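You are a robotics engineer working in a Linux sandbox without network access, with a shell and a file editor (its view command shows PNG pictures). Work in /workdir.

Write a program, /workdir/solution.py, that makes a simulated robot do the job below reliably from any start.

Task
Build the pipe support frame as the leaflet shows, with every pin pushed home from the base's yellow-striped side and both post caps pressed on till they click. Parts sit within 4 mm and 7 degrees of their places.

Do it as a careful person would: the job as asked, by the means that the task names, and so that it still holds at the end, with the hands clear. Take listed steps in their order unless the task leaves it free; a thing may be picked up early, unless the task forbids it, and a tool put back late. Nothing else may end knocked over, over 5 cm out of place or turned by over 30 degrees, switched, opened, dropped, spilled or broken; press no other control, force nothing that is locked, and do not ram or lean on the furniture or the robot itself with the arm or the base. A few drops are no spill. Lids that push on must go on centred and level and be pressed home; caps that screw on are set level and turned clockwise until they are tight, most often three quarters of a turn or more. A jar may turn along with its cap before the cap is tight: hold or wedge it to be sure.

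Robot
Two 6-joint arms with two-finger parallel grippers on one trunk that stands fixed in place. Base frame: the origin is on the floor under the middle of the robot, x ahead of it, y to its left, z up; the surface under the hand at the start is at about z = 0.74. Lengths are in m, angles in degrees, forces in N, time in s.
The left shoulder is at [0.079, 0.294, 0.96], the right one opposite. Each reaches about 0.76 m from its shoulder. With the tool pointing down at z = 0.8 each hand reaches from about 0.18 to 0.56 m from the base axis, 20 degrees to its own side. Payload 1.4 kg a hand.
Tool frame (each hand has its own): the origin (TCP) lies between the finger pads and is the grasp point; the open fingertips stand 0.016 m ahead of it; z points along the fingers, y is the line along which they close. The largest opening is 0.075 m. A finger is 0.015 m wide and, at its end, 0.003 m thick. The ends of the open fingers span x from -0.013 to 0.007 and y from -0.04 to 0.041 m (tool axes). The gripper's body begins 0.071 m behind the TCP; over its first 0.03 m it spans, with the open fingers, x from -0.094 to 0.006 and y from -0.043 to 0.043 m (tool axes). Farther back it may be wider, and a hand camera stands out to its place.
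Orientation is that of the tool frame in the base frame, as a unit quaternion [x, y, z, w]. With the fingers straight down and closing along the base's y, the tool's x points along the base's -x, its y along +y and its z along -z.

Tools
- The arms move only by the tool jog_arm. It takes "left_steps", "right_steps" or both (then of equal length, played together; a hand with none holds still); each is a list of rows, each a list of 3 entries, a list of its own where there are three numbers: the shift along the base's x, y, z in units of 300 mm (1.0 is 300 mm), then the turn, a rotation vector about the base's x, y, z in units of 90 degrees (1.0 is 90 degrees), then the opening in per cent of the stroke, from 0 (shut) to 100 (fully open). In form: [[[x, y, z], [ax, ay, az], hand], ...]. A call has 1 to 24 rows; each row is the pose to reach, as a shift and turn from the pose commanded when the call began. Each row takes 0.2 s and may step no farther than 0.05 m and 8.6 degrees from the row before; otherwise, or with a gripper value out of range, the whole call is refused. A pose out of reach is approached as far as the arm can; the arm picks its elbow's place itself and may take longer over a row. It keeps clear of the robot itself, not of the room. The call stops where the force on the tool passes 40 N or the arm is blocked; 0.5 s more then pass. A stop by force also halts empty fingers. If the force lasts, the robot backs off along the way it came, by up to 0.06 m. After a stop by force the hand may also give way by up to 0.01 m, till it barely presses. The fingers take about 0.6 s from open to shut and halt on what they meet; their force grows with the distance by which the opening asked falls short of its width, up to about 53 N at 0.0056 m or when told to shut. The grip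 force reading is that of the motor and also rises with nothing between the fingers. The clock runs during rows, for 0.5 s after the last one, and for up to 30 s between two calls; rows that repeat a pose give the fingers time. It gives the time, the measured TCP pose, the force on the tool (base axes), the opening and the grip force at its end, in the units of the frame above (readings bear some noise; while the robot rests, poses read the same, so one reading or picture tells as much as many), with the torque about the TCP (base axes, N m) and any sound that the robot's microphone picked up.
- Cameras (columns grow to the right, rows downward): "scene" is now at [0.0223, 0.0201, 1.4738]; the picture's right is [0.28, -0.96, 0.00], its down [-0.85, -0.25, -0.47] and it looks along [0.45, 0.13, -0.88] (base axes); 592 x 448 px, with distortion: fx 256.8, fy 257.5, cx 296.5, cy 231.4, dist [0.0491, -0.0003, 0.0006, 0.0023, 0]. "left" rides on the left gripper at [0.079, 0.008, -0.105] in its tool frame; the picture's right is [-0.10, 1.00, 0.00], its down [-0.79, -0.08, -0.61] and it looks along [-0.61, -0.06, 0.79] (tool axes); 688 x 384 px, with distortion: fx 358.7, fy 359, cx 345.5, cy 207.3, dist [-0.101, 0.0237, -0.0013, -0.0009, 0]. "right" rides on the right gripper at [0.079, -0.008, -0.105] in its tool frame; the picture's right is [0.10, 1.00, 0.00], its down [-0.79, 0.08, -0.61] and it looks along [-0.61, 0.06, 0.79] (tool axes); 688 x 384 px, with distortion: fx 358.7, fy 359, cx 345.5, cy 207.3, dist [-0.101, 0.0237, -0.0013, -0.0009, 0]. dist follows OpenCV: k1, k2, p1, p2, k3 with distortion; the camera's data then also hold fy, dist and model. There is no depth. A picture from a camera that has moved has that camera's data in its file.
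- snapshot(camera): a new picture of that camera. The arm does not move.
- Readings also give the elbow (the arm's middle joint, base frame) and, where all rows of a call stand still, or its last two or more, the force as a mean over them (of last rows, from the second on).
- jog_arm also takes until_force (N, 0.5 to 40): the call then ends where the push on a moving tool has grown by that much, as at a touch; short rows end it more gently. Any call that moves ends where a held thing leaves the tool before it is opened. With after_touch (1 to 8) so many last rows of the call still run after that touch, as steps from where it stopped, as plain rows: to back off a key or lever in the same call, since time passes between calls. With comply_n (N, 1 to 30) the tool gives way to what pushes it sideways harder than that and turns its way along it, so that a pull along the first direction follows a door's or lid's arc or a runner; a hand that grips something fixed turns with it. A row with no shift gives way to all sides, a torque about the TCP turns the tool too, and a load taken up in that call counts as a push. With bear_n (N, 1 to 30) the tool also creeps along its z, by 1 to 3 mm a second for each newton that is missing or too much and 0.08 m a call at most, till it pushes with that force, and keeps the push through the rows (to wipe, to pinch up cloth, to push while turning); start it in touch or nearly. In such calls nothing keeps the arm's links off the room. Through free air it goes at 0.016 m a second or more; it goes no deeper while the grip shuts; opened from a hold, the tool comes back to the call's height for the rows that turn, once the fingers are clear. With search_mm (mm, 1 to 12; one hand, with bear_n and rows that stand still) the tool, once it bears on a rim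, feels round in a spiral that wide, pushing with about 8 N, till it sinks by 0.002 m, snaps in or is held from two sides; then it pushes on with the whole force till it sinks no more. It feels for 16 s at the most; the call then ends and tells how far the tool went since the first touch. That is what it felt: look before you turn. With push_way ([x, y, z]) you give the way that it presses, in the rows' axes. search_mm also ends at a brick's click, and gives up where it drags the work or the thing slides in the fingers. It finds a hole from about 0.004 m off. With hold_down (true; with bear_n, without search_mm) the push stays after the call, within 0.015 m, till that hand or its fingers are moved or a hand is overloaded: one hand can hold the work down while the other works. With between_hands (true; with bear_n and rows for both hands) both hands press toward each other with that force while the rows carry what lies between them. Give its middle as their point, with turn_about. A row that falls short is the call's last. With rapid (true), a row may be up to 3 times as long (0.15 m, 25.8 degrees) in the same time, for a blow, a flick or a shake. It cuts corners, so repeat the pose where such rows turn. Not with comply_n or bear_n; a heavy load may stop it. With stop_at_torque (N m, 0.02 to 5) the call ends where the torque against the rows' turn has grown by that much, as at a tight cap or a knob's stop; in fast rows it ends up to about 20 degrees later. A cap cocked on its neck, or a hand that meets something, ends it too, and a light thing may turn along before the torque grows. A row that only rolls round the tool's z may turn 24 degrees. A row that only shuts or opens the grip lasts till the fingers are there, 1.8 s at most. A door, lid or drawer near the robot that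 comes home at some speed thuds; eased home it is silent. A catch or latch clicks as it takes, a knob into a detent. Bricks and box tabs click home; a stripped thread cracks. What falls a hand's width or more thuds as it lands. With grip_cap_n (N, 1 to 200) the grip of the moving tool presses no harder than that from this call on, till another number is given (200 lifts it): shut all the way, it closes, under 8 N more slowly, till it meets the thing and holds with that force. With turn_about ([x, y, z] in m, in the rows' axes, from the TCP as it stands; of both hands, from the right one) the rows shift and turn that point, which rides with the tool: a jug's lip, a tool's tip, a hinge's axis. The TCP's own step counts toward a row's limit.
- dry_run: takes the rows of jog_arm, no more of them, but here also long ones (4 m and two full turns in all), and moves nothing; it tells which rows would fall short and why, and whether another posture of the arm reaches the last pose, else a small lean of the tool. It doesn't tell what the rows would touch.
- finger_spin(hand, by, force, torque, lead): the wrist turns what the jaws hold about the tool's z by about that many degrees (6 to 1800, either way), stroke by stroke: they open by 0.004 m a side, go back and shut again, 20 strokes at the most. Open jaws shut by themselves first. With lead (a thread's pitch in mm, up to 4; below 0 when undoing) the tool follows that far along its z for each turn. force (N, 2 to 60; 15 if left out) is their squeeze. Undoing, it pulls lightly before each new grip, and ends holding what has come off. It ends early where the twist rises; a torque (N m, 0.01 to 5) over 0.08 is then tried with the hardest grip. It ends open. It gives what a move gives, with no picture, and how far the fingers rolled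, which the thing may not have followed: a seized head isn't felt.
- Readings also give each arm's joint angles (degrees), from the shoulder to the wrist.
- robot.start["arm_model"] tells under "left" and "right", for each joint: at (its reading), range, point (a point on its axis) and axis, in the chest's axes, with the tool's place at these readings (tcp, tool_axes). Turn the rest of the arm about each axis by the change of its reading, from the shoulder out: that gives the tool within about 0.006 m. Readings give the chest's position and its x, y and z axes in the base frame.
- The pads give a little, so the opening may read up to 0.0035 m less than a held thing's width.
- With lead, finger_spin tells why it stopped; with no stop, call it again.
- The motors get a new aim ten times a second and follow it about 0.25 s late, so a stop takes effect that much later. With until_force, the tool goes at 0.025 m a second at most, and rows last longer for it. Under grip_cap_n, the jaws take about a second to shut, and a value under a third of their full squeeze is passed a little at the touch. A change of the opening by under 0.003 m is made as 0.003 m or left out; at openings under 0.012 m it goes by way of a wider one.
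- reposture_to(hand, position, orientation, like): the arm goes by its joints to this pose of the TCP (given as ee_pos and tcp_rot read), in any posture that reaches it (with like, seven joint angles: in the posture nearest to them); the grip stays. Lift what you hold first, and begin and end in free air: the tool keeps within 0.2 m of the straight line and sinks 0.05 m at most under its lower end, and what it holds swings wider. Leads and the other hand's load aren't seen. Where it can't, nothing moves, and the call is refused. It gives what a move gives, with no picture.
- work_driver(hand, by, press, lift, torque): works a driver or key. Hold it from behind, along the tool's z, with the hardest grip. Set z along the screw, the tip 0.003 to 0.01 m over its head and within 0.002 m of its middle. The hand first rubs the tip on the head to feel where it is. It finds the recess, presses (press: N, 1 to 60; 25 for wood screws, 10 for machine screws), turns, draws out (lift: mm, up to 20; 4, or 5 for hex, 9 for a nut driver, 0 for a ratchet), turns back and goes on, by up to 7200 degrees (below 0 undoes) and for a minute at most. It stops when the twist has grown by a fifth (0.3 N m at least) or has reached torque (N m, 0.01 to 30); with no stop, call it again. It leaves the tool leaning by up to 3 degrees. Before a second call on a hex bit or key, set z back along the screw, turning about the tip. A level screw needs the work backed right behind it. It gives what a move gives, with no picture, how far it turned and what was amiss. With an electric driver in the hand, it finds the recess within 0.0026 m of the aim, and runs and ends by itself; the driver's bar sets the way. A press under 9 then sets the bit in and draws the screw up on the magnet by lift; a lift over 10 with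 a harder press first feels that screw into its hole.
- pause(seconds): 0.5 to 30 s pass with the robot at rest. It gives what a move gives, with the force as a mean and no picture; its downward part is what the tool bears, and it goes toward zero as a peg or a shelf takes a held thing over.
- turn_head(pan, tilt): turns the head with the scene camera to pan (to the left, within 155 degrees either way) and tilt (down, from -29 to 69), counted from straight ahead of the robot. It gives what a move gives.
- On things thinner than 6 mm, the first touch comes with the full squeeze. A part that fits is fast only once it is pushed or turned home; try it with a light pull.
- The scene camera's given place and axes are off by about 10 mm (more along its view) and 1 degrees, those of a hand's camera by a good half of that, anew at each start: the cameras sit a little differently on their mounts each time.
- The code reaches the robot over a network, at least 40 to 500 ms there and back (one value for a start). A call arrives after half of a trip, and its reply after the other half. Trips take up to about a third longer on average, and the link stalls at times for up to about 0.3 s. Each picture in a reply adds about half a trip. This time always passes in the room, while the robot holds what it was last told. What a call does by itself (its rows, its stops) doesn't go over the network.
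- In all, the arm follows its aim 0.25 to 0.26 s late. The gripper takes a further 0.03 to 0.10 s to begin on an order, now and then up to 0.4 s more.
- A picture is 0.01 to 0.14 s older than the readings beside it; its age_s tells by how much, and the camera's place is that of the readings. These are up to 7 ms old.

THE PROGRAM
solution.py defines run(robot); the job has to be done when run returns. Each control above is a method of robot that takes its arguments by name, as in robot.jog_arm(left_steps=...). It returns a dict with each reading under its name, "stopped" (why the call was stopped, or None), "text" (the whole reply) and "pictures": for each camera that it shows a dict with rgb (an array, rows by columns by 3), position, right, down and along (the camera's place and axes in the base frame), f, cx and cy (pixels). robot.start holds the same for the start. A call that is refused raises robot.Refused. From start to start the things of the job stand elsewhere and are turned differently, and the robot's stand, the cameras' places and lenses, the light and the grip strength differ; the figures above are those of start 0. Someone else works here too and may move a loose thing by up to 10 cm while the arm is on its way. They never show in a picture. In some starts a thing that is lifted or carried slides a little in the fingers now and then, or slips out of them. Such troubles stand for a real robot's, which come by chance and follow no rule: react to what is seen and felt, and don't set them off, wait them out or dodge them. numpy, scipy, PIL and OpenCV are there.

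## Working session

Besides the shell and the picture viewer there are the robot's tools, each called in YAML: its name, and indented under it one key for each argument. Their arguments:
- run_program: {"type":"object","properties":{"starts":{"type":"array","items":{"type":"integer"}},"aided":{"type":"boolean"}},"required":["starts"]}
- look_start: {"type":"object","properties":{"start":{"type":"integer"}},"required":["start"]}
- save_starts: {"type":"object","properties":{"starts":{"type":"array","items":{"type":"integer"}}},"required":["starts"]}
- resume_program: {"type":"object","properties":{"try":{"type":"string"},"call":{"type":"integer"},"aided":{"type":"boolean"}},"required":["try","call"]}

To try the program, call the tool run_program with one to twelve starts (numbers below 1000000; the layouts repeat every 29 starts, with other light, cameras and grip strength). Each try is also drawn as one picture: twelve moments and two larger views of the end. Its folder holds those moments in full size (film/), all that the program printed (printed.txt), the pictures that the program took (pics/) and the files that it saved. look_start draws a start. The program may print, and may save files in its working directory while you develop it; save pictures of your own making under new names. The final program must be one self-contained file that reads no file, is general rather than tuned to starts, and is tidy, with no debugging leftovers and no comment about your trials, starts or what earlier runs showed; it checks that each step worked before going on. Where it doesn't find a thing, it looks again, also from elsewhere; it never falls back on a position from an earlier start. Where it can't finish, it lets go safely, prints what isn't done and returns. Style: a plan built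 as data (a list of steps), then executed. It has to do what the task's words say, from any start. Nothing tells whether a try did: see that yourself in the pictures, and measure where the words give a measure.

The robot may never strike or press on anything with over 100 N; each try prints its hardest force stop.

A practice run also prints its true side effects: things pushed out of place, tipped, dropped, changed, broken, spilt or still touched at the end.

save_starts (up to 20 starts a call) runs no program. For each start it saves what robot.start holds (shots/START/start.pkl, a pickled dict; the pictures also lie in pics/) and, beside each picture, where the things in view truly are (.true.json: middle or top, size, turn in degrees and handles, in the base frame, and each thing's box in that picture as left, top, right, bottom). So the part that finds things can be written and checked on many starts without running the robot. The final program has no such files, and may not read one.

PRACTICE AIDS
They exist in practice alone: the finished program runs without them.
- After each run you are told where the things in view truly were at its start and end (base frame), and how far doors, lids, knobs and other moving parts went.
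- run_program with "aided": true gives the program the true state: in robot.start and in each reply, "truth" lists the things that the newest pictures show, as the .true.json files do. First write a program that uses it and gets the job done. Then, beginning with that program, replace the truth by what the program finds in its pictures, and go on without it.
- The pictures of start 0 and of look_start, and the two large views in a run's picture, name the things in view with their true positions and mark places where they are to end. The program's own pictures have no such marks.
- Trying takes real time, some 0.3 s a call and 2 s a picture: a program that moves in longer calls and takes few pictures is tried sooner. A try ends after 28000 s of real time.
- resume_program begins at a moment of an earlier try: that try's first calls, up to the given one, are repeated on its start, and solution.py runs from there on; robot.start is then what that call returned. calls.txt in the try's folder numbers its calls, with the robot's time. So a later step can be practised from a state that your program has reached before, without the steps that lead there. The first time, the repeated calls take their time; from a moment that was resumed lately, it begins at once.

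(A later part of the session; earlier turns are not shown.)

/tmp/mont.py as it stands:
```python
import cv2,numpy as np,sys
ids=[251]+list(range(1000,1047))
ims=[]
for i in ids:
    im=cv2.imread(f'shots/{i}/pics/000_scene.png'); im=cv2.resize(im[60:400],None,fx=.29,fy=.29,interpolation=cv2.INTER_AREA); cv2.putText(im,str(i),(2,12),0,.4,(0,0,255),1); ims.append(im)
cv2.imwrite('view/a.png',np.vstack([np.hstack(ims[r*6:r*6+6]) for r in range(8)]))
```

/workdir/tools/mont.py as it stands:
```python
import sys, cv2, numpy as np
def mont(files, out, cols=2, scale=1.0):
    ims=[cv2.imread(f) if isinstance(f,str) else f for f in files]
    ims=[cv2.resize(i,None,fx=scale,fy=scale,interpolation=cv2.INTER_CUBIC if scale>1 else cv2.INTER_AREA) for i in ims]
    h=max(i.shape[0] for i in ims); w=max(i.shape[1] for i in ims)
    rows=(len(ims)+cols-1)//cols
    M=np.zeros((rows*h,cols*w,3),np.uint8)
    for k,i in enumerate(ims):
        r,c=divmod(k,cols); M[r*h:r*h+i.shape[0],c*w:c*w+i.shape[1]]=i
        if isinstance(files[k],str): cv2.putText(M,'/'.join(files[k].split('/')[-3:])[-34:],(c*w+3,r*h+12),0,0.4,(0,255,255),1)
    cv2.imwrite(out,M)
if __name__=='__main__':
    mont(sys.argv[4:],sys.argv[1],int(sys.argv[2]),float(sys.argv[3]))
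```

```bash
cd /workdir; sed -n 135,420p src/78_build.py
```

```text
    def room_for(self, slot, arm, hold, costs):
        """The boxes that the hand and its load pass through at the slot."""
        grips = GRIPS[slot.kind]
        goal = self.goal(slot) @ grips.twins[costs[arm][hold].argmin()]
        tools = put_sweeps(goal[None], self.way(slot), slot.travel, grips.holds[[hold]])[0, 0]
        return arm.swept(tools) + [(tool @ inverse(grips.holds[hold]), SHAPES[slot.kind].bulk) for tool in tools]

    def fetch(self, slot):
        """Takes up a part for the slot, making room or laying it anew if need be; gives the arm that holds it."""
        self.tight = False
        for _ in range(6):
            parts = [part for part in self.bench.of_kind(slot.kind) if part.loose]
            if not parts:
                raise Setback(f"no {slot.kind} is to be seen")
            costs = self.costs_at(slot, parts)
            if grasp := self.best_grasp(slot, parts, costs):
                self.take(grasp)
                return grasp.arm
            others = [part for part in self.bench.things if part.loose and part.kind != slot.kind]
            ideal = self.costs_at(slot, parts + others)
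            if grasp := self.best_grasp(slot, parts, ideal, others):
                room = self.room_for(slot, grasp.arm, grasp.hold, ideal) + grasp.arm.swept(self.approach(grasp))
                self.clear(room, parts)
            elif not self.lay_anew(parts, {arm: cost.min(axis=1) for arm, cost in ideal.items()}):
                if self.tight:
                    self.shove_out(parts)
                    break
                self.tight = True
        raise Setback(f"no {slot.kind} can be taken")

    def tool_for(self, arm, slot, twin, short):
        """The tool's pose with its load short of home by so many m."""
        return pose(-self.way(slot) * short) @ self.goal(slot) @ twin @ inverse(self.belief.means[arm.load])

    def best_twin(self, arm, slot):
        twins, hold = GRIPS[slot.kind].twins, inverse(self.belief.means[arm.load])
        sweeps = put_sweeps(self.goal(slot) @ twins, self.way(slot), slot.travel, hold[None])[0]
        cost = arm.rate(sweeps, self.bench.obstacles(arm, arms=False), arm.width + 8, least=0)
        if np.isinf(cost.min()):
            raise Setback(f"the {slot.kind} sits badly in the fingers")
        return twins[(cost + 0.3 * np.abs(sweeps[:, 0, 2, 1])).argmin()]

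    # ------------------------------------------------------------ putting it in

    def misfits(self, arm, slot):
        """For each nose of the load, the guess of how it stands to the nearest part that it is to meet."""
        found = []
        for nose in FITTINGS[slot.kind].noses:
            here = self.bench.guess(arm.load) @ pose(np.array(nose) * MM)
            leader = min(self.leaders(slot), key=lambda part: gap(self.bench.place(part), here.mean)[0])
            there = self.bench.guess(leader)
            found.append((there @ (inverse(there.mean) @ here.mean)).inverse() @ here)
        return found

    def doubts_at_mouth(self, arm, slot):
        across = np.eye(6)
        along = self.bench.place(arm.load)[:3, :3].T @ self.way(slot)
        across[:3, :3] -= 0.7 * np.outer(along, along)
        return [size_of(across @ self.belief.doubt(guess) @ across.T) for guess in self.misfits(arm, slot)]

    def watch(self, eyes, arm, slot):
        """Looks at the load and the frame; gives whether the load sits as it did, and what was seen of the frame."""
        pictures = [self.bench.snap(eye) for eye in eyes]
        for _ in range(2):
            seen = {self.bench.measure(picture, thing) for picture in pictures for thing in self.around(slot)}
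            if False not in seen:
                break
            self.belief.loosen(self.base, 4 * SHOVED)
        return self.check_load(arm, pictures), seen

    def line_up(self, arm, slot, twin, wary):
        """Holds the load just before the slot's mouth, with the other hand's camera helping where need be.

        After a miss, that camera has the last word if it alone shows both the load and the frame.
        """
        helper, fitting = self.bench.other(arm), FITTINGS[slot.kind]
        steady_before, seen_before = self.watch([arm], arm, slot)
        arm.settle(self.tool_for(arm, slot, twin, slot.travel + 9 * MM), 1.5)
        steady, seen = self.watch([arm], arm, slot)
        steady, seen, eyes = steady and steady_before and not wary, seen | seen_before, [helper, arm]
        if wary and True not in seen:
            self.loosen_load(arm, GRIPPED)
            eyes = [helper]
        for _ in range(2):
            doubts = self.doubts_at_mouth(arm, slot)
            if max(doubts) < fitting.sure * MM and steady and True in seen:
                break
            point = apply(self.bench.place(arm.load), np.array(fitting.noses[np.argmax(doubts)]) * MM)
            later = arm.bodies(arm.solve(self.tool_for(arm, slot, twin, 0)))
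            view = self.bench.best_view(helper, point, [arm.load, *self.leaders(slot)], self.misfits(arm, slot), later)
            if view is None:
                break
            helper.reopen(STROKE)
            helper.travel(view)
            steady, more = self.watch(eyes, arm, slot)
            seen |= more
        if False in seen and True not in seen:
            self.base.credit = 0
            raise Setback("the frame isn't where it was")

    def feed(self, arm, slot):
        """Slides the load in, and tries a little aside or aslant where it is held up; gives how far short it stays.

        A load that has jammed and doesn't come back out is left where it is, to be pressed home.
        """
        fitting, way = FITTINGS[slot.kind], self.way(slot)
        twin = self.best_twin(arm, slot)
        arm.travel(self.tool_for(arm, slot, twin, slot.travel + HOVER))
        across = np.linalg.svd(way[None])[2][1:]
        mouth = slot.travel - np.arange(-0.5, 10, 2.5) * MM
        marks = np.r_[mouth[mouth > 0], beads(max(mouth[-1], 0), 0, 0.007)[1:], -np.arange(2, 8, 2) * MM]
        asides, slants, aside, slant = itertools.cycle(AROUND), itertools.cycle(AROUND), np.zeros(2), np.zeros(2)
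        for attempt in range(len(AROUND) + 2):
            self.line_up(arm, slot, twin, attempt > 0)
            noses = apply(self.belief.means[arm.load], np.array(fitting.noses) * MM)
            pivot = pose(apply(self.tool_for(arm, slot, twin, slot.travel), noses.mean(axis=0)))
            change = pivot @ pose(aside @ across * fitting.pitch * MM, slant @ across * 2.5 * DEG) @ inverse(pivot)
            goal, along = change @ self.tool_for(arm, slot, twin, 0), change[:3, :3] @ way
            arm.run_up(goal, along, slot.travel + 2.5 * MM)
            arm.retreat = pose(-along * (slot.travel + HOVER)) @ goal
            short = arm.probe(goal, along, marks, noses)
            if short < fitting.enough * MM:
                return short
            at_mouth = short > slot.travel - 0.014
            try:
                arm.back_out()
            except Setback:
                if at_mouth:
                    raise
                return arm.short_of(goal, along, noses)
            self.loosen_load(arm, GRIPPED)
            for leader in slot.led_by:
                self.belief.loosen(leader.part, ROCKED)
            if attempt and at_mouth:
                aside = next(asides)
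            elif attempt:
                slant = next(slants)
        raise Setback(f"the {slot.kind} doesn't go in")

    def seat(self, slot, short):
        """Takes the slot's part to sit so far short of home, unless it has sunk, and the base to have been jarred."""
        place, short = inverse(self.bench.place(self.base)) @ self.goal(slot), max(short, 0)
        sunk = -slot.way[2] * short / 2
        doubt = FITTINGS[slot.kind].seated + spread((0, 0, sunk / MM), 0)
        self.bench.put(slot.part, self.base, pose(slot.way * (sunk - short)) @ place, doubt)
        self.belief.loosen(self.base, SHOVED)

    def mount(self, slot):
        """Fills a slot and makes sure that the part is home."""
        if not slot.part:
            arm = self.fetch(slot)
            slot.tried_by[arm] += 1
            self.bench.clicked = False
            short = self.feed(arm, slot)
            self.bench.other(arm).park()
            arm.set_grip(arm.width + 9)
            slot.part, arm.retreat = arm.load, None
            self.seat(slot, short)
            arm.withdraw()
        self.secure(slot)

    # ------------------------------------------------------------ making sure

    def inspect(self, slot, views):
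        """Gives how far the part in a slot is short of home, aside (both in mm) and turned (degrees); None if unseen.

        It is looked at from elsewhere than some views, to which the new ones are added.
        """
        part, around = slot.part, self.around(slot)
        point = self.bench.place(part)[:3, 3] + (0.12 * EZ if slot.kind == "post" else 0)
        near, far = sorted(self.bench.arms, key=lambda arm: np.linalg.norm(arm.tool[:3, 3] - point))
        for arm in (near, near, far):
            self.bench.other(arm).park()
            view = self.bench.best_view(arm, point, [part, *around], [self.belief[part]], unlike=views)
            if view is not None:
                views.append(view)
                arm.reopen(STROKE)
                arm.travel(view)
                if self.bench.look(arm, part, 6 * FITTINGS[slot.kind].seated, around):
                    off = step_between(self.goal(slot), self.bench.place(part))
                    way = slot.place[:3, :3].T @ slot.way
                    aside = np.linalg.norm(np.cross(off[:3], way))
                    return -off[:3] @ way / MM, aside / MM, np.linalg.norm(off[3:]) / DEG
        return None

    def examine(self, slot):
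        """Inspects a part; gives how far it is short of home and turned. Two bad findings out of three give it up."""
        views, good, bad, expected = [], [], 0, self.belief.means[slot.part]
        doubt = np.maximum(FITTINGS[slot.kind].seated, np.diag(np.diag(self.belief.doubt(self.belief[slot.part]))))
        while bad < 2:
            found = self.inspect(slot, views) or ((0, 0, 0) if self.clicked(slot) else None)
            if found and (slot.kind not in PERCHED or self.clicked(slot) or all(np.less(found, ASKEW))):
                good.append(found)
                if len(good) > bad:
                    return np.mean(good, axis=0)[::2]
            else:
                bad += 1
            self.bench.put(slot.part, self.base, expected, doubt)
        self.vacate(slot)
        raise Setback(f"the {slot.name} doesn't sit in its place")

    def clicked(self, slot):
        return slot.kind == "cap" and self.bench.clicked

    def press(self, slot, force):
        """Pushes a part towards home with the fingertips, no harder than force."""
        part, pushes, way = slot.part, PUSHES[slot.kind], self.way(slot)
        place = self.bench.place(part)
        short = max((self.goal(slot) - place)[:3, 3] @ way, 0)
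        homes = pose(way * short) @ place @ pushes.twins
        options = []
        for arm in self.bench.arms:
            obstacles = self.bench.obstacles(arm, [part], arms=False)
            costs = put_costs(arm, pushes, homes, way, short + 5 * MM, obstacles, pushes.every)
            costs += pushes.costs[:, None] + np.linalg.norm(arm.tool[:3, 3] - place[:3, 3])
            options.append((costs.min(), arm, *np.unravel_index(costs.argmin(), costs.shape)))
        cost, arm, hold, twin = min(options, key=lambda option: option[0])
        if np.isinf(cost):
            raise Setback(f"no finger reaches the {slot.name}")
        goal = homes[twin] @ pushes.holds[hold]
        self.bench.other(arm).park()
        arm.reopen(pushes.widths[hold])
        arm.travel(pose(-way * (short + 5 * MM + HOVER)) @ goal)
        arm.retreat = arm.tool
        arm.run_up(goal, way, short + 5 * MM)
        short = arm.probe(goal, way, np.arange(short + 2 * MM, -0.012, -2.5 * MM), [FINGERTIP])
        touch = pose(-way * short) @ goal
        for push in np.arange(4, 1.8 * force, 4):
            felt = arm.push(arm.lean(touch, apply(touch, FINGERTIP), push * way), way)
            if self.bench.clicked or min(push, felt) >= force or gap(arm.tool, touch)[0] > (4 + 0.35 * push) * MM:
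                break
        arm.swing(arm.solve(touch), touching=True, rows=3)
        arm.back_out()
        self.seat(slot, short)

    def vacate(self, slot):
        """Gives up the part in a slot. One that may still be perched there is felt for and taken off."""
        part, slot.part = slot.part, None
        self.bench.put(part, None, shift(z=5 * MM) @ self.goal(slot), spread(0, 0))
        grasp = slot.kind in PERCHED and self.choose(part)
        if grasp:
            self.pluck(grasp)
        else:
            self.bench.lose(part)

    def secure(self, slot):
        """Inspects a part and presses it till it is home."""
        fitting = FITTINGS[slot.kind]
        for force in (*fitting.forces, None):
            short, turned = self.examine(slot)
            if short < (fitting.home if force else 3) and turned < 6 and (self.clicked(slot) or slot.kind != "cap"):
                return
            if force:
                self.press(slot, force)
        raise Setback(f"the {slot.name} isn't home")

    def let_go(self):
        """Frees both hands, puts down what they hold, and parks them."""
        for arm in self.bench.arms:
            if arm.load and arm.width < 8:
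                self.bench.lose(arm.load)
            if not arm.load and arm.opening < arm.width:
                arm.set_grip(arm.width + 12)
            if arm.retreat is not None:
                arm.back_out()
        for arm in sorted(self.bench.arms, key=lambda arm: bool(arm.load)):
            if arm.load:
                arm.load.distrust()
                self.unload(arm)
            if not arm.parked and arm.room(self.bench.obstacles(arm), arm.joints)[0] < 0.025:
                arm.withdraw()
            arm.park()
```

```bash
cd /workdir; sed -n 165,204p runs/075_start519/calls.txt | tr '\n' ';'; D=runs/075_start519/pics; tools/py tools/mont.py view/a.png 3 0.7 $D/202_left.png $D/209_right.png $D/212_right.png $D/222_right.png $D/234_right.png $D/239_scene.png $D/241_right.png $D/243_right.png $D/246_right.png
```

```text
165 367.8 s jog_arm;166 369.3 s jog_arm;167 370.9 s jog_arm;168 371.2 s snapshot;169 376.0 s jog_arm;170 378.2 s jog_arm;171 380.7 s jog_arm;172 383.5 s jog_arm;173 385.8 s jog_arm;174 386.1 s snapshot;175 388.1 s jog_arm;176 389.5 s jog_arm;177 389.7 s snapshot;178 391.8 s jog_arm;179 393.3 s jog_arm;180 395.1 s jog_arm;181 396.7 s jog_arm;182 397.6 s jog_arm;183 398.9 s pause;184 402.0 s jog_arm;185 404.0 s jog_arm;186 404.4 s snapshot;187 406.2 s jog_arm;188 407.4 s jog_arm;189 408.4 s jog_arm;190 409.4 s jog_arm;191 410.4 s jog_arm;192 411.4 s jog_arm;193 412.6 s jog_arm;194 414.4 s jog_arm;195 416.4 s jog_arm;196 418.2 s jog_arm;197 418.5 s snapshot;198 420.9 s jog_arm;199 426.2 s jog_arm;200 427.3 s jog_arm;201 428.8 s turn_head;202 429.0 s snapshot;203 433.8 s jog_arm;204 434.1 s snapshot;
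```

View /workdir/view/a.png

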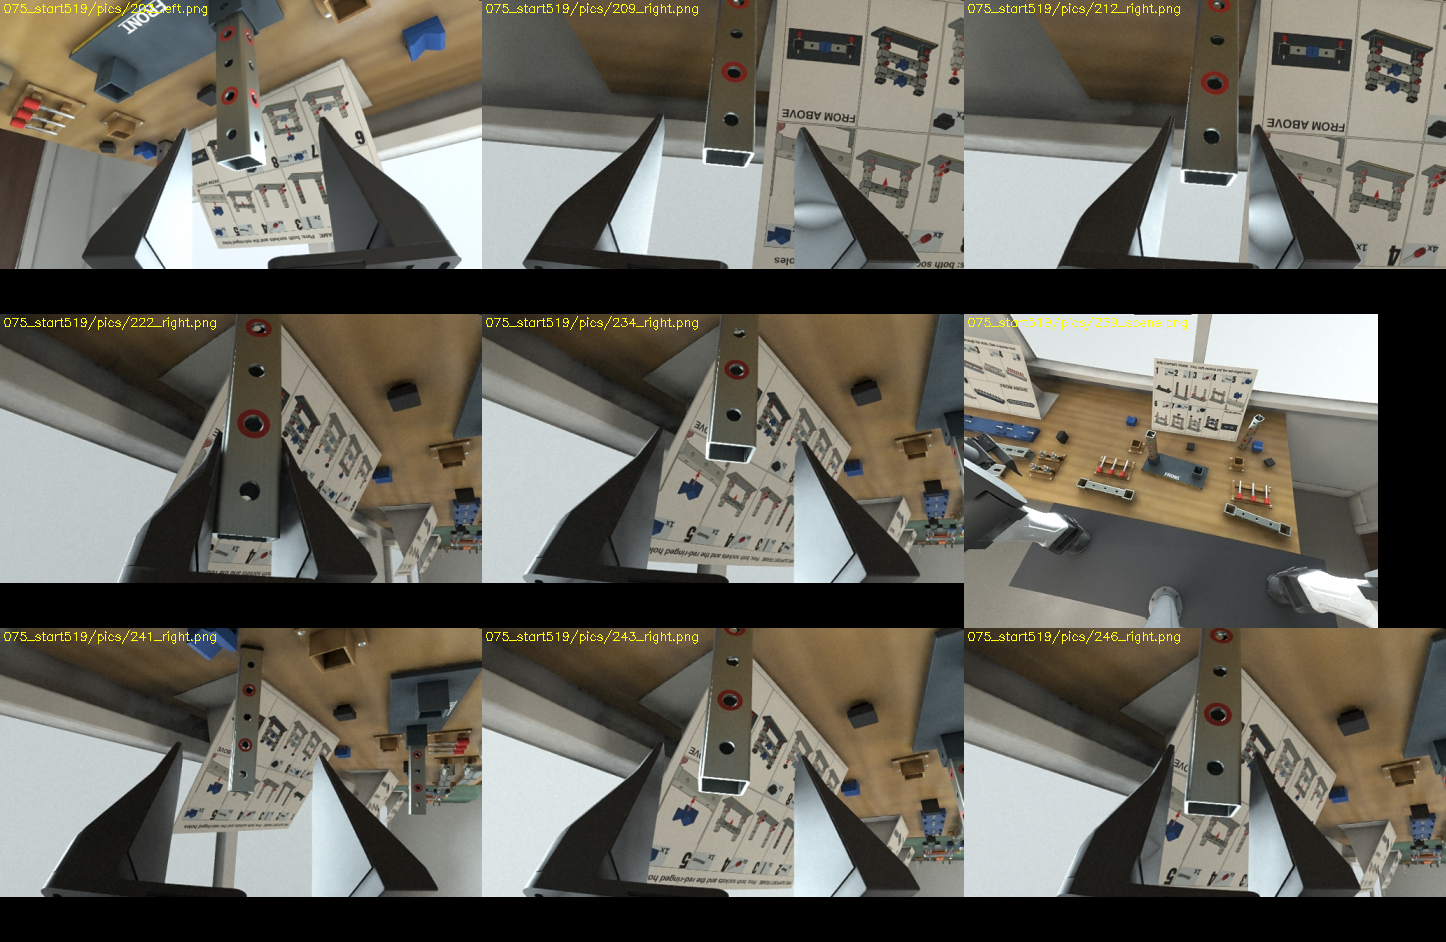

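run_program:
  starts: [527,528,529,530,531,532,533,534,535,536,537,538]

```text
start 527: the program ran to its end; ended at 611 s after 434 calls; force stops 0; side effects: gp pin1 is still touched; picture: runs/076_start527/film.png
truly, at the start (base frame, m): frame base middle [0.371, 0.042, 0.768], turned -88.0 degrees; frame post middle [0.253, -0.049, 0.835], turned 22.0 degrees; frame pin middle [0.338, 0.382, 0.763], turned -90.0 degrees; frame pin middle [0.338, 0.33, 0.763], turned -90.0 degrees; frame pin middle [0.338, 0.278, 0.763], turned -90.0 degrees; frame crossbar middle [0.212, 0.308, 0.755], turned -82.0 degrees; pipe cradle middle [0.484, 0.444, 0.755], turned -131.0 degrees; frame post middle [0.51, -0.057, 0.835], turned -84.0 degrees; frame pin middle [0.338, -0.218, 0.763], turned -90.0 degrees; frame pin middle [0.338, -0.27, 0.763], turned -90.0 degrees; frame pin middle [0.338, -0.322, 0.763], turned -90.0 degrees; frame crossbar middle [0.215, -0.23, 0.755], turned -84.0 degrees; pipe cradle middle [0.605, -0.357, 0.755], turned -59.0 degrees; post cap middle [0.576, 0.376, 0.751], turned 32.0 degrees; post cap middle [0.438, -0.297, 0.751], turned 160.0 degrees; leaflet middle [0.69, 0.105, 0.873], turned -96.0 degrees
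truly, at the end (base frame, m): frame base middle [0.449, 0.06, 0.768], turned -98.0 degrees; frame post middle [0.463, 0.159, 0.847], turned -8.0 degrees; frame pin middle [0.338, 0.382, 0.763], turned -90.0 degrees; frame pin middle [0.338, 0.33, 0.763], turned -90.0 degrees; frame pin middle [0.338, 0.278, 0.763], turned -90.0 degrees; frame crossbar middle [0.212, 0.308, 0.755], turned -82.0 degrees; pipe cradle middle [0.484, 0.444, 0.755], turned -131.0 degrees; frame post middle [0.435, -0.039, 0.847], turned -9.0 degrees; frame pin middle [0.396, 0.178, 0.783], turned -110.0 degrees; frame pin middle [0.338, -0.27, 0.763], turned -90.0 degrees; frame pin middle [0.338, -0.322, 0.763], turned -90.0 degrees; frame crossbar middle [0.215, -0.23, 0.755], turned -84.0 degrees; pipe cradle middle [0.605, -0.357, 0.755], turned -59.0 degrees; post cap middle [0.576, 0.376, 0.751], turned 32.0 degrees; post cap middle [0.438, -0.297, 0.751], turned 160.0 degrees; leaflet middle [0.69, 0.105, 0.873], turned -96.0 degrees
fit the pin at 30 mm in the left post: stopped in row 1 (left hand): the arm was blocked; the commanded pose is now the measured one
fit the pin at 30 mm in the left post: no place to put the pin down
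fit the pin at 30 mm in the left post: no place to put the pin down
fit the pin at 30 mm in the left post: no place to put the pin down
fit the pin at 30 mm in the left post: no place to put the pin down
fit the pin at 30 mm in the left post: no place to put the pin down
fit the pin at 30 mm in the left post: no place to put the pin down
fit the pin at 30 mm in the left post: no place to put the pin down
clear the hands: no place to put the pin down
clear the hands: no place to put the pin down
clear the hands: no place to put the pin down
clear the hands: no place to put the pin down
clear the hands: no place to put the pin down
clear the hands: no place to put the pin down
clear the hands: no place to put the pin down
clear the hands: no place to put the pin down
Not done: fit the pin at 30 mm in the left post; fit the pin at 30 mm in the right post; fit the pin at 65 mm in the left post; fit the pin at 65 mm in the right post; fit the lower crossbar; fit the cradle on the lower crossbar; fit the pin at 135 mm in the left post; fit the pin at 135 mm in the right post; fit the upper crossbar; fit the cradle on the upper crossbar; fit the cap on the left post; fit the cap on the right post; check the pin at 30 mm in the left post; check the pin at 30 mm in the right post; check the pin at 65 mm in the left post; check the pin at 65 mm in the right post; check the pin at 135 mm in the left post; check the pin at 135 mm in the right post; check the cradle on the lower crossbar; check the cradle on the upper crossbar; clear the hands

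start 528: the program ran to its end; ended at 1377 s after 927 calls; force stops 0; side effects: none; picture: runs/076_start528/film.png
truly, at the start (base frame, m): frame base middle [0.434, -0.081, 0.768], turned -99.0 degrees; frame post middle [0.547, 0.02, 0.835], turned 37.0 degrees; frame pin middle [0.388, 0.282, 0.763], turned -90.0 degrees; frame pin middle [0.388, 0.23, 0.763], turned -90.0 degrees; frame pin middle [0.388, 0.178, 0.763], turned -90.0 degrees; frame crossbar middle [0.248, 0.097, 0.755], turned -99.0 degrees; pipe cradle middle [0.544, 0.276, 0.755], turned 2.0 degrees; frame post middle [0.554, -0.188, 0.835], turned 140.0 degrees; frame pin middle [0.388, -0.318, 0.763], turned -90.0 degrees; frame pin middle [0.388, -0.37, 0.763], turned -90.0 degrees; frame pin middle [0.388, -0.422, 0.763], turned -90.0 degrees; frame crossbar middle [0.264, -0.356, 0.755], turned -74.0 degrees; pipe cradle middle [0.443, -0.494, 0.755], turned 2.0 degrees; post cap middle [0.607, 0.155, 0.751], turned 178.0 degrees; lock bolt middle [0.312, 0.494, 0.772], turned -90.0 degrees; lock bolt middle [0.378, 0.494, 0.772], turned -90.0 degrees
truly, at the end (base frame, m): frame base middle [0.449, -0.101, 0.768], turned -81.0 degrees; frame post middle [0.433, -0.002, 0.847], turned 99.0 degrees; frame pin middle [0.458, -0.202, 0.886], turned -81.0 degrees; frame pin middle [0.426, -0.003, 0.886], turned -82.0 degrees; frame pin middle [0.426, -0.003, 0.816], turned -81.0 degrees; frame crossbar middle [0.449, -0.102, 0.906], turned 99.0 degrees; pipe cradle middle [0.45, -0.101, 0.924], turned -81.0 degrees; frame post middle [0.465, -0.2, 0.847], turned 99.0 degrees; frame pin middle [0.458, -0.201, 0.816], turned -80.0 degrees; frame pin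 middle [0.421, -0.005, 0.782], turned -79.0 degrees; frame pin middle [0.452, -0.202, 0.782], turned -73.0 degrees; frame crossbar middle [0.449, -0.101, 0.836], turned -81.0 degrees; pipe cradle middle [0.45, -0.1, 0.854], turned 99.0 degrees; post cap middle [0.433, -0.002, 0.945], turned 99.0 degrees; post cap middle [0.465, -0.2, 0.945], turned -81.0 degrees; lock bolt middle [0.312, 0.494, 0.772], turned -90.0 degrees
fit the cradle on the upper crossbar: a cradle isn't where it was
The frame is built.

start 529: the program ran to its end; ended at 1416 s after 941 calls; force stops 0; side effects: none; picture: runs/076_start529/film.png
truly, at the start (base frame, m): frame base middle [0.504, 0.014, 0.768], turned 134.0 degrees; frame post middle [0.519, 0.473, 0.835], turned 145.0 degrees; frame pin middle [0.438, 0.332, 0.763], turned -90.0 degrees; frame pin middle [0.438, 0.28, 0.763], turned -90.0 degrees; frame pin middle [0.438, 0.228, 0.763], turned -90.0 degrees; frame crossbar middle [0.286, 0.287, 0.755], turned -92.0 degrees; pipe cradle middle [0.62, 0.375, 0.755], turned 131.0 degrees; frame post middle [0.577, -0.342, 0.835], turned 106.0 degrees; frame pin middle [0.438, -0.268, 0.763], turned -90.0 degrees; frame pin middle [0.438, -0.32, 0.763], turned -90.0 degrees; frame pin middle [0.438, -0.372, 0.763], turned -90.0 degrees; frame crossbar middle [0.405, -0.177, 0.755], turned 179.0 degrees; pipe cradle middle [0.537, -0.431, 0.755], turned 56.0 degrees; post cap middle [0.407, 0.429, 0.751], turned 152.0 degrees; post cap middle [0.594, -0.177, 0.751], turned -49.0 degrees
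truly, at the end (base frame, m): frame base middle [0.46, -0.055, 0.768], turned -83.0 degrees; frame post middle [0.471, -0.154, 0.847], turned 6.0 degrees; frame pin middle [0.442, 0.043, 0.886], turned -84.0 degrees; frame pin middle [0.442, 0.044, 0.816], turned -84.0 degrees; frame pin middle [0.436, 0.043, 0.781], turned -85.0 degrees; frame crossbar middle [0.461, -0.056, 0.906], turned -84.0 degrees; pipe cradle middle [0.461, -0.055, 0.924], turned 96.0 degrees; frame post middle [0.449, 0.044, 0.847], turned 97.0 degrees; frame pin middle [0.458, -0.155, 0.781], turned -82.0 degrees; frame pin middle [0.463, -0.155, 0.816], turned -83.0 degrees; frame pin middle [0.464, -0.155, 0.886], turned -83.0 degrees; frame crossbar middle [0.461, -0.055, 0.836], turned 96.0 degrees; pipe cradle middle [0.461, -0.055, 0.854], turned 97.0 degrees; post cap middle [0.449, 0.044, 0.945], turned 96.0 degrees; post cap middle [0.471, -0.154, 0.945], turned -84.0 degrees; lock bolt middle [0.362, 0.544, 0.772], turned -90.0 degrees
The frame is built.

start 530: the program ran to its end; ended at 1643 s after 1092 calls; force stops 0; side effects: none; picture: runs/076_start530/film.png
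truly, at the start (base frame, m): frame base middle [0.357, -0.011, 0.768], turned -107.0 degrees; frame post middle [0.629, 0.226, 0.835], turned -159.0 degrees; frame pin middle [0.338, 0.332, 0.763], turned -90.0 degrees; frame pin middle [0.338, 0.28, 0.763], turned -90.0 degrees; frame pin middle [0.338, 0.228, 0.763], turned -90.0 degrees; frame crossbar middle [0.22, 0.295, 0.755], turned -79.0 degrees; pipe cradle middle [0.426, 0.465, 0.755], turned -161.0 degrees; frame post middle [0.582, -0.376, 0.835], turned 105.0 degrees; frame pin middle [0.338, -0.268, 0.763], turned -90.0 degrees; frame pin middle [0.338, -0.32, 0.763], turned -90.0 degrees; frame pin middle [0.338, -0.372, 0.763], turned -90.0 degrees; frame crossbar middle [0.218, -0.312, 0.755], turned -79.0 degrees; pipe cradle middle [0.481, -0.419, 0.755], turned -145.0 degrees; post cap middle [0.317, 0.396, 0.751], turned -83.0 degrees; post cap middle [0.46, -0.336, 0.751], turned 93.0 degrees; leaflet middle [0.633, -0.121, 0.873], turned -89.0 degrees
truly, at the end (base frame, m): frame base middle [0.441, -0.052, 0.768], turned -83.0 degrees; frame post middle [0.43, 0.048, 0.847], turned -173.0 degrees; frame pin middle [0.422, 0.046, 0.886], turned -83.0 degrees; frame pin middle [0.422, 0.047, 0.816], turned -85.0 degrees; frame pin middle [0.417, 0.047, 0.782], turned -92.0 degrees; frame crossbar middle [0.441, -0.052, 0.906], turned -83.0 degrees; pipe cradle middle [0.442, -0.053, 0.924], turned 96.0 degrees; frame post middle [0.453, -0.151, 0.847], turned 97.0 degrees; frame pin middle [0.44, -0.153, 0.781], turned -82.0 degrees; frame pin middle [0.444, -0.152, 0.886], turned -83.0 degrees; frame pin middle [0.445, -0.151, 0.816], turned -83.0 degrees; frame crossbar middle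 [0.441, -0.051, 0.836], turned 97.0 degrees; pipe cradle middle [0.443, -0.051, 0.854], turned -83.0 degrees; post cap middle [0.43, 0.048, 0.945], turned -173.0 degrees; post cap middle [0.453, -0.151, 0.945], turned 97.0 degrees; lock bolt middle [0.262, 0.544, 0.772], turned -90.0 degrees
fit the lower crossbar: a bar has moved
fit the upper crossbar: a bar has moved
The frame is built.

start 531: the program ran to its end; ended at 1858 s after 1215 calls; force stops 0; side effects: none; picture: runs/076_start531/film.png
truly, at the start (base frame, m): frame base middle [0.349, 0.084, 0.768], turned -15.0 degrees; frame post middle [0.432, 0.416, 0.835], turned -177.0 degrees; frame pin middle [0.338, 0.382, 0.763], turned -90.0 degrees; frame pin middle [0.338, 0.33, 0.763], turned -90.0 degrees; frame pin middle [0.338, 0.278, 0.763], turned -90.0 degrees; frame crossbar middle [0.234, 0.312, 0.755], turned -90.0 degrees; pipe cradle middle [0.492, 0.427, 0.755], turned -114.0 degrees; frame post middle [0.643, -0.368, 0.835], turned 165.0 degrees; frame pin middle [0.338, -0.218, 0.763], turned -90.0 degrees; frame pin middle [0.338, -0.27, 0.763], turned -90.0 degrees; frame pin middle [0.338, -0.322, 0.763], turned -90.0 degrees; frame crossbar middle [0.212, -0.254, 0.755], turned -84.0 degrees; pipe cradle middle [0.451, -0.297, 0.755], turned 18.0 degrees; post cap middle [0.541, 0.246, 0.751], turned 113.0 degrees; post cap middle [0.31, -0.065, 0.751], turned -167.0 degrees; leaflet middle [0.643, -0.01, 0.873], turned -87.0 degrees
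truly, at the end (base frame, m): frame base middle [0.449, 0.068, 0.768], turned -99.0 degrees; frame post middle [0.465, 0.167, 0.847], turned 171.0 degrees; frame pin middle [0.457, 0.168, 0.886], turned -99.0 degrees; frame pin middle [0.457, 0.168, 0.816], turned -99.0 degrees; frame pin middle [0.425, -0.029, 0.886], turned -97.0 degrees; frame crossbar middle [0.449, 0.067, 0.836], turned -99.0 degrees; pipe cradle middle [0.45, 0.067, 0.854], turned -99.0 degrees; frame post middle [0.432, -0.03, 0.847], turned 171.0 degrees; frame pin middle [0.42, -0.028, 0.781], turned -91.0 degrees; frame pin middle [0.453, 0.169, 0.782], turned -99.0 degrees; frame pin middle [0.425, -0.03, 0.816], turned -98.0 degrees; frame crossbar middle [0.449, 0.068, 0.906], turned 81.0 degrees; pipe cradle middle [0.45, 0.069, 0.924], turned 80.0 degrees; post cap middle [0.465, 0.167, 0.945], turned 171.0 degrees; post cap middle [0.432, -0.03, 0.945], turned -9.0 degrees; lock bolt middle [0.262, 0.594, 0.772], turned -90.0 degrees
The frame is built.

start 532: the program ran to its end; ended at 1712 s after 989 calls; force stops 0; side effects: none; picture: runs/076_start532/film.png
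truly, at the start (base frame, m): frame base middle [0.389, -0.067, 0.768], turned 31.0 degrees; frame post middle [0.634, 0.18, 0.799], turned -11.0 degrees; frame pin middle [0.388, 0.282, 0.763], turned -90.0 degrees; frame pin middle [0.388, 0.23, 0.763], turned -90.0 degrees; frame pin middle [0.388, 0.178, 0.763], turned -90.0 degrees; frame crossbar middle [0.277, 0.231, 0.755], turned -94.0 degrees; pipe cradle middle [0.586, 0.326, 0.755], turned 13.0 degrees; frame post middle [0.363, -0.248, 0.835], turned -86.0 degrees; frame pin middle [0.388, -0.318, 0.763], turned -90.0 degrees; frame pin middle [0.388, -0.37, 0.763], turned -90.0 degrees; frame pin middle [0.388, -0.422, 0.763], turned -90.0 degrees; frame crossbar middle [0.237, -0.378, 0.755], turned -87.0 degrees; pipe cradle middle [0.351, -0.482, 0.755], turned -135.0 degrees; post cap middle [0.588, 0.42, 0.751], turned -31.0 degrees; post cap middle [0.625, -0.465, 0.751], turned -134.0 degrees
truly, at the end (base frame, m): frame base middle [0.445, -0.091, 0.768], turned -81.0 degrees; frame post middle [0.46, -0.19, 0.847], turned -81.0 degrees; frame pin middle [0.453, -0.192, 0.886], turned -80.0 degrees; frame pin middle [0.422, 0.006, 0.886], turned -80.0 degrees; frame pin middle [0.422, 0.006, 0.816], turned -81.0 degrees; frame crossbar middle [0.445, -0.091, 0.906], turned -81.0 degrees; pipe cradle middle [0.446, -0.091, 0.924], turned -81.0 degrees; frame post middle [0.43, 0.007, 0.847], turned 99.0 degrees; frame pin middle [0.417, 0.006, 0.782], turned -80.0 degrees; frame pin middle [0.448, -0.192, 0.782], turned -80.0 degrees; frame pin middle [0.453, -0.191, 0.816], turned -81.0 degrees; frame crossbar middle [0.445, -0.092, 0.836], turned 99.0 degrees; pipe cradle middle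 [0.446, -0.092, 0.854], turned -81.0 degrees; post cap middle [0.43, 0.007, 0.945], turned -81.0 degrees; post cap middle [0.625, -0.465, 0.751], turned -134.0 degrees; lock bolt middle [0.312, 0.494, 0.772], turned -90.0 degrees
set the base up with its striped side to the robot: the left hand can't reach
fit the cap on the right post: a cap isn't where it was
fit the cap on the right post: no cap can be taken
fit the cap on the right post: no cap can be taken
fit the cap on the right post: no cap can be taken
fit the cap on the right post: no cap can be taken
fit the cap on the right post: no cap can be taken
fit the cap on the right post: no cap can be taken
fit the cap on the right post: no cap can be taken
Not done: fit the cap on the right post; check the pin at 30 mm in the left post; check the pin at 30 mm in the right post; check the pin at 65 mm in the left post; check the pin at 65 mm in the right post; check the pin at 135 mm in the left post; check the pin at 135 mm in the right post; check the cradle on the lower crossbar; check the cradle on the upper crossbar; clear the hands

start 533: the program ran to its end; ended at 1578 s after 1045 calls; force stops 0; side effects: none; picture: runs/076_start533/film.png
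truly, at the start (base frame, m): frame base middle [0.514, 0.089, 0.768], turned 88.0 degrees; frame post middle [0.65, 0.326, 0.835], turned 115.0 degrees; frame pin middle [0.388, 0.382, 0.763], turned -90.0 degrees; frame pin middle [0.388, 0.33, 0.763], turned -90.0 degrees; frame pin middle [0.388, 0.278, 0.763], turned -90.0 degrees; frame crossbar middle [0.287, 0.311, 0.755], turned -91.0 degrees; pipe cradle middle [0.525, 0.358, 0.755], turned 103.0 degrees; frame post middle [0.489, -0.094, 0.835], turned 81.0 degrees; frame pin middle [0.388, -0.218, 0.763], turned -90.0 degrees; frame pin middle [0.388, -0.27, 0.763], turned -90.0 degrees; frame pin middle [0.388, -0.322, 0.763], turned -90.0 degrees; frame crossbar middle [0.287, -0.176, 0.755], turned -100.0 degrees; pipe cradle middle [0.677, -0.332, 0.755], turned 97.0 degrees; post cap middle [0.315, 0.489, 0.751], turned 106.0 degrees; post cap middle [0.427, -0.126, 0.751], turned 171.0 degrees; leaflet middle [0.709, 0.0, 0.873], turned -89.0 degrees
truly, at the end (base frame, m): frame base middle [0.438, 0.056, 0.768], turned -99.0 degrees; frame post middle [0.455, 0.155, 0.847], turned 81.0 degrees; frame pin middle [0.442, 0.156, 0.782], turned -100.0 degrees; frame pin middle [0.409, -0.041, 0.781], turned -102.0 degrees; frame pin middle [0.447, 0.155, 0.816], turned -98.0 degrees; frame crossbar middle [0.439, 0.056, 0.836], turned -100.0 degrees; pipe cradle middle [0.439, 0.055, 0.854], turned 80.0 degrees; frame post middle [0.422, -0.043, 0.847], turned 171.0 degrees; frame pin middle [0.415, -0.041, 0.816], turned -100.0 degrees; frame pin middle [0.447, 0.156, 0.886], turned -100.0 degrees; frame pin middle [0.415, -0.042, 0.886], turned -99.0 degrees; frame crossbar middle [0.439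, 0.055, 0.906], turned -99.0 degrees; pipe cradle middle [0.44, 0.056, 0.924], turned -100.0 degrees; post cap middle [0.455, 0.155, 0.945], turned -100.0 degrees; post cap middle [0.422, -0.043, 0.945], turned -99.0 degrees; lock bolt middle [0.312, 0.594, 0.772], turned -90.0 degrees
fit the upper crossbar: a bar isn't where it was
The frame is built.

start 534: the program ran to its end; ended at 1752 s after 1191 calls; force stops 0; side effects: none; picture: runs/076_start534/film.png
truly, at the start (base frame, m): frame base middle [0.395, -0.001, 0.768], turned 102.0 degrees; frame post middle [0.431, 0.385, 0.835], turned -130.0 degrees; frame pin middle [0.338, 0.332, 0.763], turned -90.0 degrees; frame pin middle [0.338, 0.28, 0.763], turned -90.0 degrees; frame pin middle [0.338, 0.228, 0.763], turned -90.0 degrees; frame crossbar middle [0.241, 0.226, 0.755], turned -80.0 degrees; pipe cradle middle [0.52, 0.295, 0.755], turned 40.0 degrees; frame post middle [0.517, -0.005, 0.835], turned 98.0 degrees; frame pin middle [0.338, -0.268, 0.763], turned -90.0 degrees; frame pin middle [0.338, -0.32, 0.763], turned -90.0 degrees; frame pin middle [0.338, -0.372, 0.763], turned -90.0 degrees; frame crossbar middle [0.217, -0.324, 0.755], turned -86.0 degrees; pipe cradle middle [0.622, -0.215, 0.755], turned -18.0 degrees; post cap middle [0.517, 0.166, 0.751], turned 61.0 degrees; post cap middle [0.586, -0.356, 0.751], turned -52.0 degrees; lock bolt middle [0.262, 0.544, 0.772], turned -90.0 degrees
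truly, at the end (base frame, m): frame base middle [0.44, -0.05, 0.768], turned -85.0 degrees; frame post middle [0.448, -0.149, 0.847], turned -176.0 degrees; frame pin middle [0.425, 0.049, 0.886], turned -85.0 degrees; frame pin middle [0.425, 0.049, 0.816], turned -85.0 degrees; frame pin middle [0.42, 0.049, 0.782], turned -95.0 degrees; frame crossbar middle [0.44, -0.049, 0.906], turned -86.0 degrees; pipe cradle middle [0.441, -0.049, 0.854], turned 94.0 degrees; frame post middle [0.432, 0.05, 0.847], turned -175.0 degrees; frame pin middle [0.44, -0.15, 0.816], turned -84.0 degrees; frame pin middle [0.441, -0.15, 0.886], turned -85.0 degrees; frame pin middle [0.436, -0.15, 0.782], turned -84.0 degrees; frame crossbar middle [0.44, -0.049, 0.836], turned -86.0 degrees; pipe cradle middle [0.441, -0.049, 0.924], turned 94.0 degrees; post cap middle [0.432, 0.05, 0.945], turned 5.0 degrees; post cap middle [0.448, -0.149, 0.945], turned 5.0 degrees; lock bolt middle [0.262, 0.544, 0.772], turned -90.0 degrees
fit the upper crossbar: a bar has moved
The frame is built.

start 535: the program ran to its end; ended at 1301 s after 834 calls; force stops 0; side effects: none; picture: runs/076_start535/film.png
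truly, at the start (base frame, m): frame base middle [0.44, 0.103, 0.768], turned -94.0 degrees; frame post middle [0.55, 0.198, 0.835], turned -130.0 degrees; frame pin middle [0.388, 0.432, 0.763], turned -90.0 degrees; frame pin middle [0.388, 0.38, 0.763], turned -90.0 degrees; frame pin middle [0.388, 0.328, 0.763], turned -90.0 degrees; frame crossbar middle [0.282, 0.329, 0.755], turned -85.0 degrees; pipe cradle middle [0.595, 0.472, 0.755], turned 144.0 degrees; frame post middle [0.545, -0.302, 0.835], turned -105.0 degrees; frame pin middle [0.388, -0.168, 0.763], turned -90.0 degrees; frame pin middle [0.388, -0.22, 0.763], turned -90.0 degrees; frame pin middle [0.388, -0.272, 0.763], turned -90.0 degrees; frame crossbar middle [0.269, -0.236, 0.755], turned -96.0 degrees; pipe cradle middle [0.634, -0.29, 0.755], turned 135.0 degrees; post cap middle [0.352, 0.553, 0.751], turned 169.0 degrees; post cap middle [0.529, -0.076, 0.751], turned -96.0 degrees; leaflet middle [0.713, 0.198, 0.873], turned -87.0 degrees
truly, at the end (base frame, m): frame base middle [0.44, 0.103, 0.768], turned -94.0 degrees; frame post middle [0.447, 0.203, 0.847], turned -94.0 degrees; frame pin middle [0.44, 0.204, 0.816], turned -95.0 degrees; frame pin middle [0.42, 0.004, 0.782], turned -96.0 degrees; frame pin middle [0.435, 0.203, 0.782], turned -96.0 degrees; frame crossbar middle [0.44, 0.103, 0.836], turned 85.0 degrees; pipe cradle middle [0.441, 0.102, 0.924], turned 86.0 degrees; frame post middle [0.432, 0.003, 0.847], turned -94.0 degrees; frame pin middle [0.425, 0.004, 0.816], turned -92.0 degrees; frame pin middle [0.44, 0.203, 0.886], turned -94.0 degrees; frame pin middle [0.425, 0.004, 0.886], turned -95.0 degrees; frame crossbar middle [0.44, 0.102,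 0.906], turned -94.0 degrees; pipe cradle middle [0.44, 0.104, 0.854], turned -94.0 degrees; post cap middle [0.447, 0.203, 0.945], turned -94.0 degrees; post cap middle [0.432, 0.003, 0.945], turned 176.0 degrees; lock bolt middle [0.312, 0.644, 0.772], turned -90.0 degrees
The frame is built.

start 536: the program ran to its end; ended at 1470 s after 959 calls; force stops 0; side effects: none; picture: runs/076_start536/film.png
truly, at the start (base frame, m): frame base middle [0.573, -0.053, 0.768], turned -98.0 degrees; frame post middle [0.672, 0.25, 0.835], turned -106.0 degrees; frame pin middle [0.488, 0.282, 0.763], turned -90.0 degrees; frame pin middle [0.488, 0.23, 0.763], turned -90.0 degrees; frame pin middle [0.488, 0.178, 0.763], turned -90.0 degrees; frame crossbar middle [0.343, 0.107, 0.755], turned -96.0 degrees; pipe cradle middle [0.381, 0.358, 0.755], turned -9.0 degrees; frame post middle [0.405, -0.109, 0.835], turned 67.0 degrees; frame pin middle [0.488, -0.318, 0.763], turned -90.0 degrees; frame pin middle [0.488, -0.37, 0.763], turned -90.0 degrees; frame pin middle [0.488, -0.422, 0.763], turned -90.0 degrees; frame crossbar middle [0.381, -0.378, 0.755], turned -81.0 degrees; pipe cradle middle [0.434, -0.216, 0.755], turned -168.0 degrees; post cap middle [0.574, 0.213, 0.751], turned -150.0 degrees; post cap middle [0.577, -0.241, 0.751], turned 59.0 degrees; lock bolt middle [0.412, 0.494, 0.772], turned -90.0 degrees
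truly, at the end (base frame, m): frame base middle [0.443, -0.097, 0.768], turned -83.0 degrees; frame post middle [0.454, -0.196, 0.847], turned -173.0 degrees; frame pin middle [0.424, 0.001, 0.886], turned -84.0 degrees; frame pin middle [0.424, 0.001, 0.816], turned -84.0 degrees; frame pin middle [0.42, 0.0, 0.782], turned -85.0 degrees; frame crossbar middle [0.443, -0.097, 0.906], turned -84.0 degrees; pipe cradle middle [0.444, -0.097, 0.924], turned -83.0 degrees; frame post middle [0.432, 0.002, 0.847], turned 7.0 degrees; frame pin middle [0.447, -0.197, 0.816], turned -83.0 degrees; frame pin middle [0.442, -0.197, 0.782], turned -82.0 degrees; frame pin middle [0.447, -0.197, 0.886], turned -83.0 degrees; frame crossbar middle [0.443, -0.096, 0.836], turned 97.0 degrees; pipe cradle middle [0.444, -0.096, 0.854], turned 97.0 degrees; post cap middle [0.432, 0.002, 0.945], turned -173.0 degrees; post cap middle [0.454, -0.196, 0.945], turned 7.0 degrees; lock bolt middle [0.412, 0.494, 0.772], turned -90.0 degrees
The frame is built.

start 537: the program ran to its end; ended at 1725 s after 1120 calls; force stops 0; side effects: none; picture: runs/076_start537/film.png
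truly, at the start (base frame, m): frame base middle [0.379, -0.108, 0.768], turned -92.0 degrees; frame post middle [0.379, 0.313, 0.761], turned 61.0 degrees; frame pin middle [0.306, 0.282, 0.758], turned -93.0 degrees; frame pin middle [0.338, 0.23, 0.763], turned -90.0 degrees; frame pin middle [0.338, 0.178, 0.763], turned -90.0 degrees; frame crossbar middle [0.213, 0.248, 0.755], turned -79.0 degrees; pipe cradle middle [0.627, 0.232, 0.755], turned 138.0 degrees; frame post middle [0.631, -0.363, 0.835], turned 179.0 degrees; frame pin middle [0.338, -0.318, 0.763], turned -90.0 degrees; frame pin middle [0.338, -0.37, 0.763], turned -90.0 degrees; frame pin middle [0.338, -0.422, 0.763], turned -90.0 degrees; frame crossbar middle [0.229, -0.254, 0.755], turned -88.0 degrees; pipe cradle middle [0.234, -0.494, 0.755], turned -105.0 degrees; post cap middle [0.587, 0.358, 0.751], turned -99.0 degrees; post cap middle [0.481, -0.48, 0.751], turned 150.0 degrees; leaflet middle [0.672, -0.07, 0.873], turned -89.0 degrees
truly, at the end (base frame, m): frame base middle [0.433, -0.1, 0.768], turned -81.0 degrees; frame post middle [0.448, -0.2, 0.847], turned 98.0 degrees; frame pin middle [0.44, -0.201, 0.886], turned -82.0 degrees; frame pin middle [0.411, -0.003, 0.886], turned -81.0 degrees; frame pin middle [0.411, -0.002, 0.816], turned -82.0 degrees; frame crossbar middle [0.433, -0.101, 0.906], turned -81.0 degrees; pipe cradle middle [0.434, -0.1, 0.924], turned 98.0 degrees; frame post middle [0.418, -0.001, 0.847], turned -81.0 degrees; frame pin middle [0.44, -0.201, 0.816], turned -81.0 degrees; frame pin middle [0.406, -0.003, 0.782], turned -82.0 degrees; frame pin middle [0.435, -0.201, 0.782], turned -80.0 degrees; frame crossbar middle [0.433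, -0.101, 0.836], turned 98.0 degrees; pipe cradle middle [0.434, -0.101, 0.854], turned -81.0 degrees; post cap middle [0.448, -0.2, 0.945], turned -82.0 degrees; post cap middle [0.418, -0.001, 0.945], turned 9.0 degrees; lock bolt middle [0.262, 0.494, 0.772], turned -90.0 degrees
The frame is built.

start 538: the program ran to its end; ended at 1574 s after 1084 calls; force stops 0; side effects: none; picture: runs/076_start538/film.png
truly, at the start (base frame, m): frame base middle [0.458, -0.008, 0.768], turned 88.0 degrees; frame post middle [0.348, 0.063, 0.835], turned -59.0 degrees; frame pin middle [0.388, 0.282, 0.763], turned -90.0 degrees; frame pin middle [0.388, 0.23, 0.763], turned -90.0 degrees; frame pin middle [0.388, 0.178, 0.763], turned -90.0 degrees; frame crossbar middle [0.243, 0.246, 0.755], turned -89.0 degrees; pipe cradle middle [0.632, 0.26, 0.755], turned -107.0 degrees; frame post middle [0.627, -0.356, 0.835], turned -45.0 degrees; frame pin middle [0.388, -0.318, 0.763], turned -90.0 degrees; frame pin middle [0.388, -0.37, 0.763], turned -90.0 degrees; frame pin middle [0.388, -0.422, 0.763], turned -90.0 degrees; frame crossbar middle [0.336, -0.137, 0.755], turned 79.0 degrees; pipe cradle middle [0.586, -0.422, 0.755], turned -66.0 degrees; post cap middle [0.545, 0.332, 0.751], turned 132.0 degrees; post cap middle [0.488, -0.394, 0.751], turned -140.0 degrees; leaflet middle [0.691, -0.095, 0.873], turned -86.0 degrees
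truly, at the end (base frame, m): frame base middle [0.452, -0.103, 0.768], turned -80.0 degrees; frame post middle [0.435, -0.004, 0.847], turned -80.0 degrees; frame pin middle [0.427, -0.005, 0.886], turned -80.0 degrees; frame pin middle [0.463, -0.203, 0.816], turned -80.0 degrees; frame pin middle [0.422, -0.007, 0.782], turned -78.0 degrees; frame crossbar middle [0.453, -0.103, 0.906], turned -80.0 degrees; pipe cradle middle [0.454, -0.103, 0.924], turned -80.0 degrees; frame post middle [0.47, -0.202, 0.847], turned 10.0 degrees; frame pin middle [0.458, -0.204, 0.782], turned -72.0 degrees; frame pin middle [0.427, -0.005, 0.816], turned -80.0 degrees; frame pin middle [0.462, -0.204, 0.886], turned -79.0 degrees; frame crossbar middle [0.453, -0.103, 0.836], turned 100.0 degrees; pipe cradle middle [0.453, -0.103, 0.854], turned -80.0 degrees; post cap middle [0.435, -0.004, 0.945], turned 100.0 degrees; post cap middle [0.47, -0.202, 0.945], turned -80.0 degrees; lock bolt middle [0.312, 0.494, 0.772], turned -90.0 degrees
set the base up with its striped side to the robot: the right hand has no room
set the base up with its striped side to the robot: the right hand has no room
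set the base up with its striped side to the robot: the right hand has no room
set the base up with its striped side to the robot: the right hand has no room
set the base up with its striped side to the robot: the right hand has no room
set the base up with its striped side to the robot: the right hand has no room
set the base up with its striped side to the robot: the right hand has no room
The frame is built.
```

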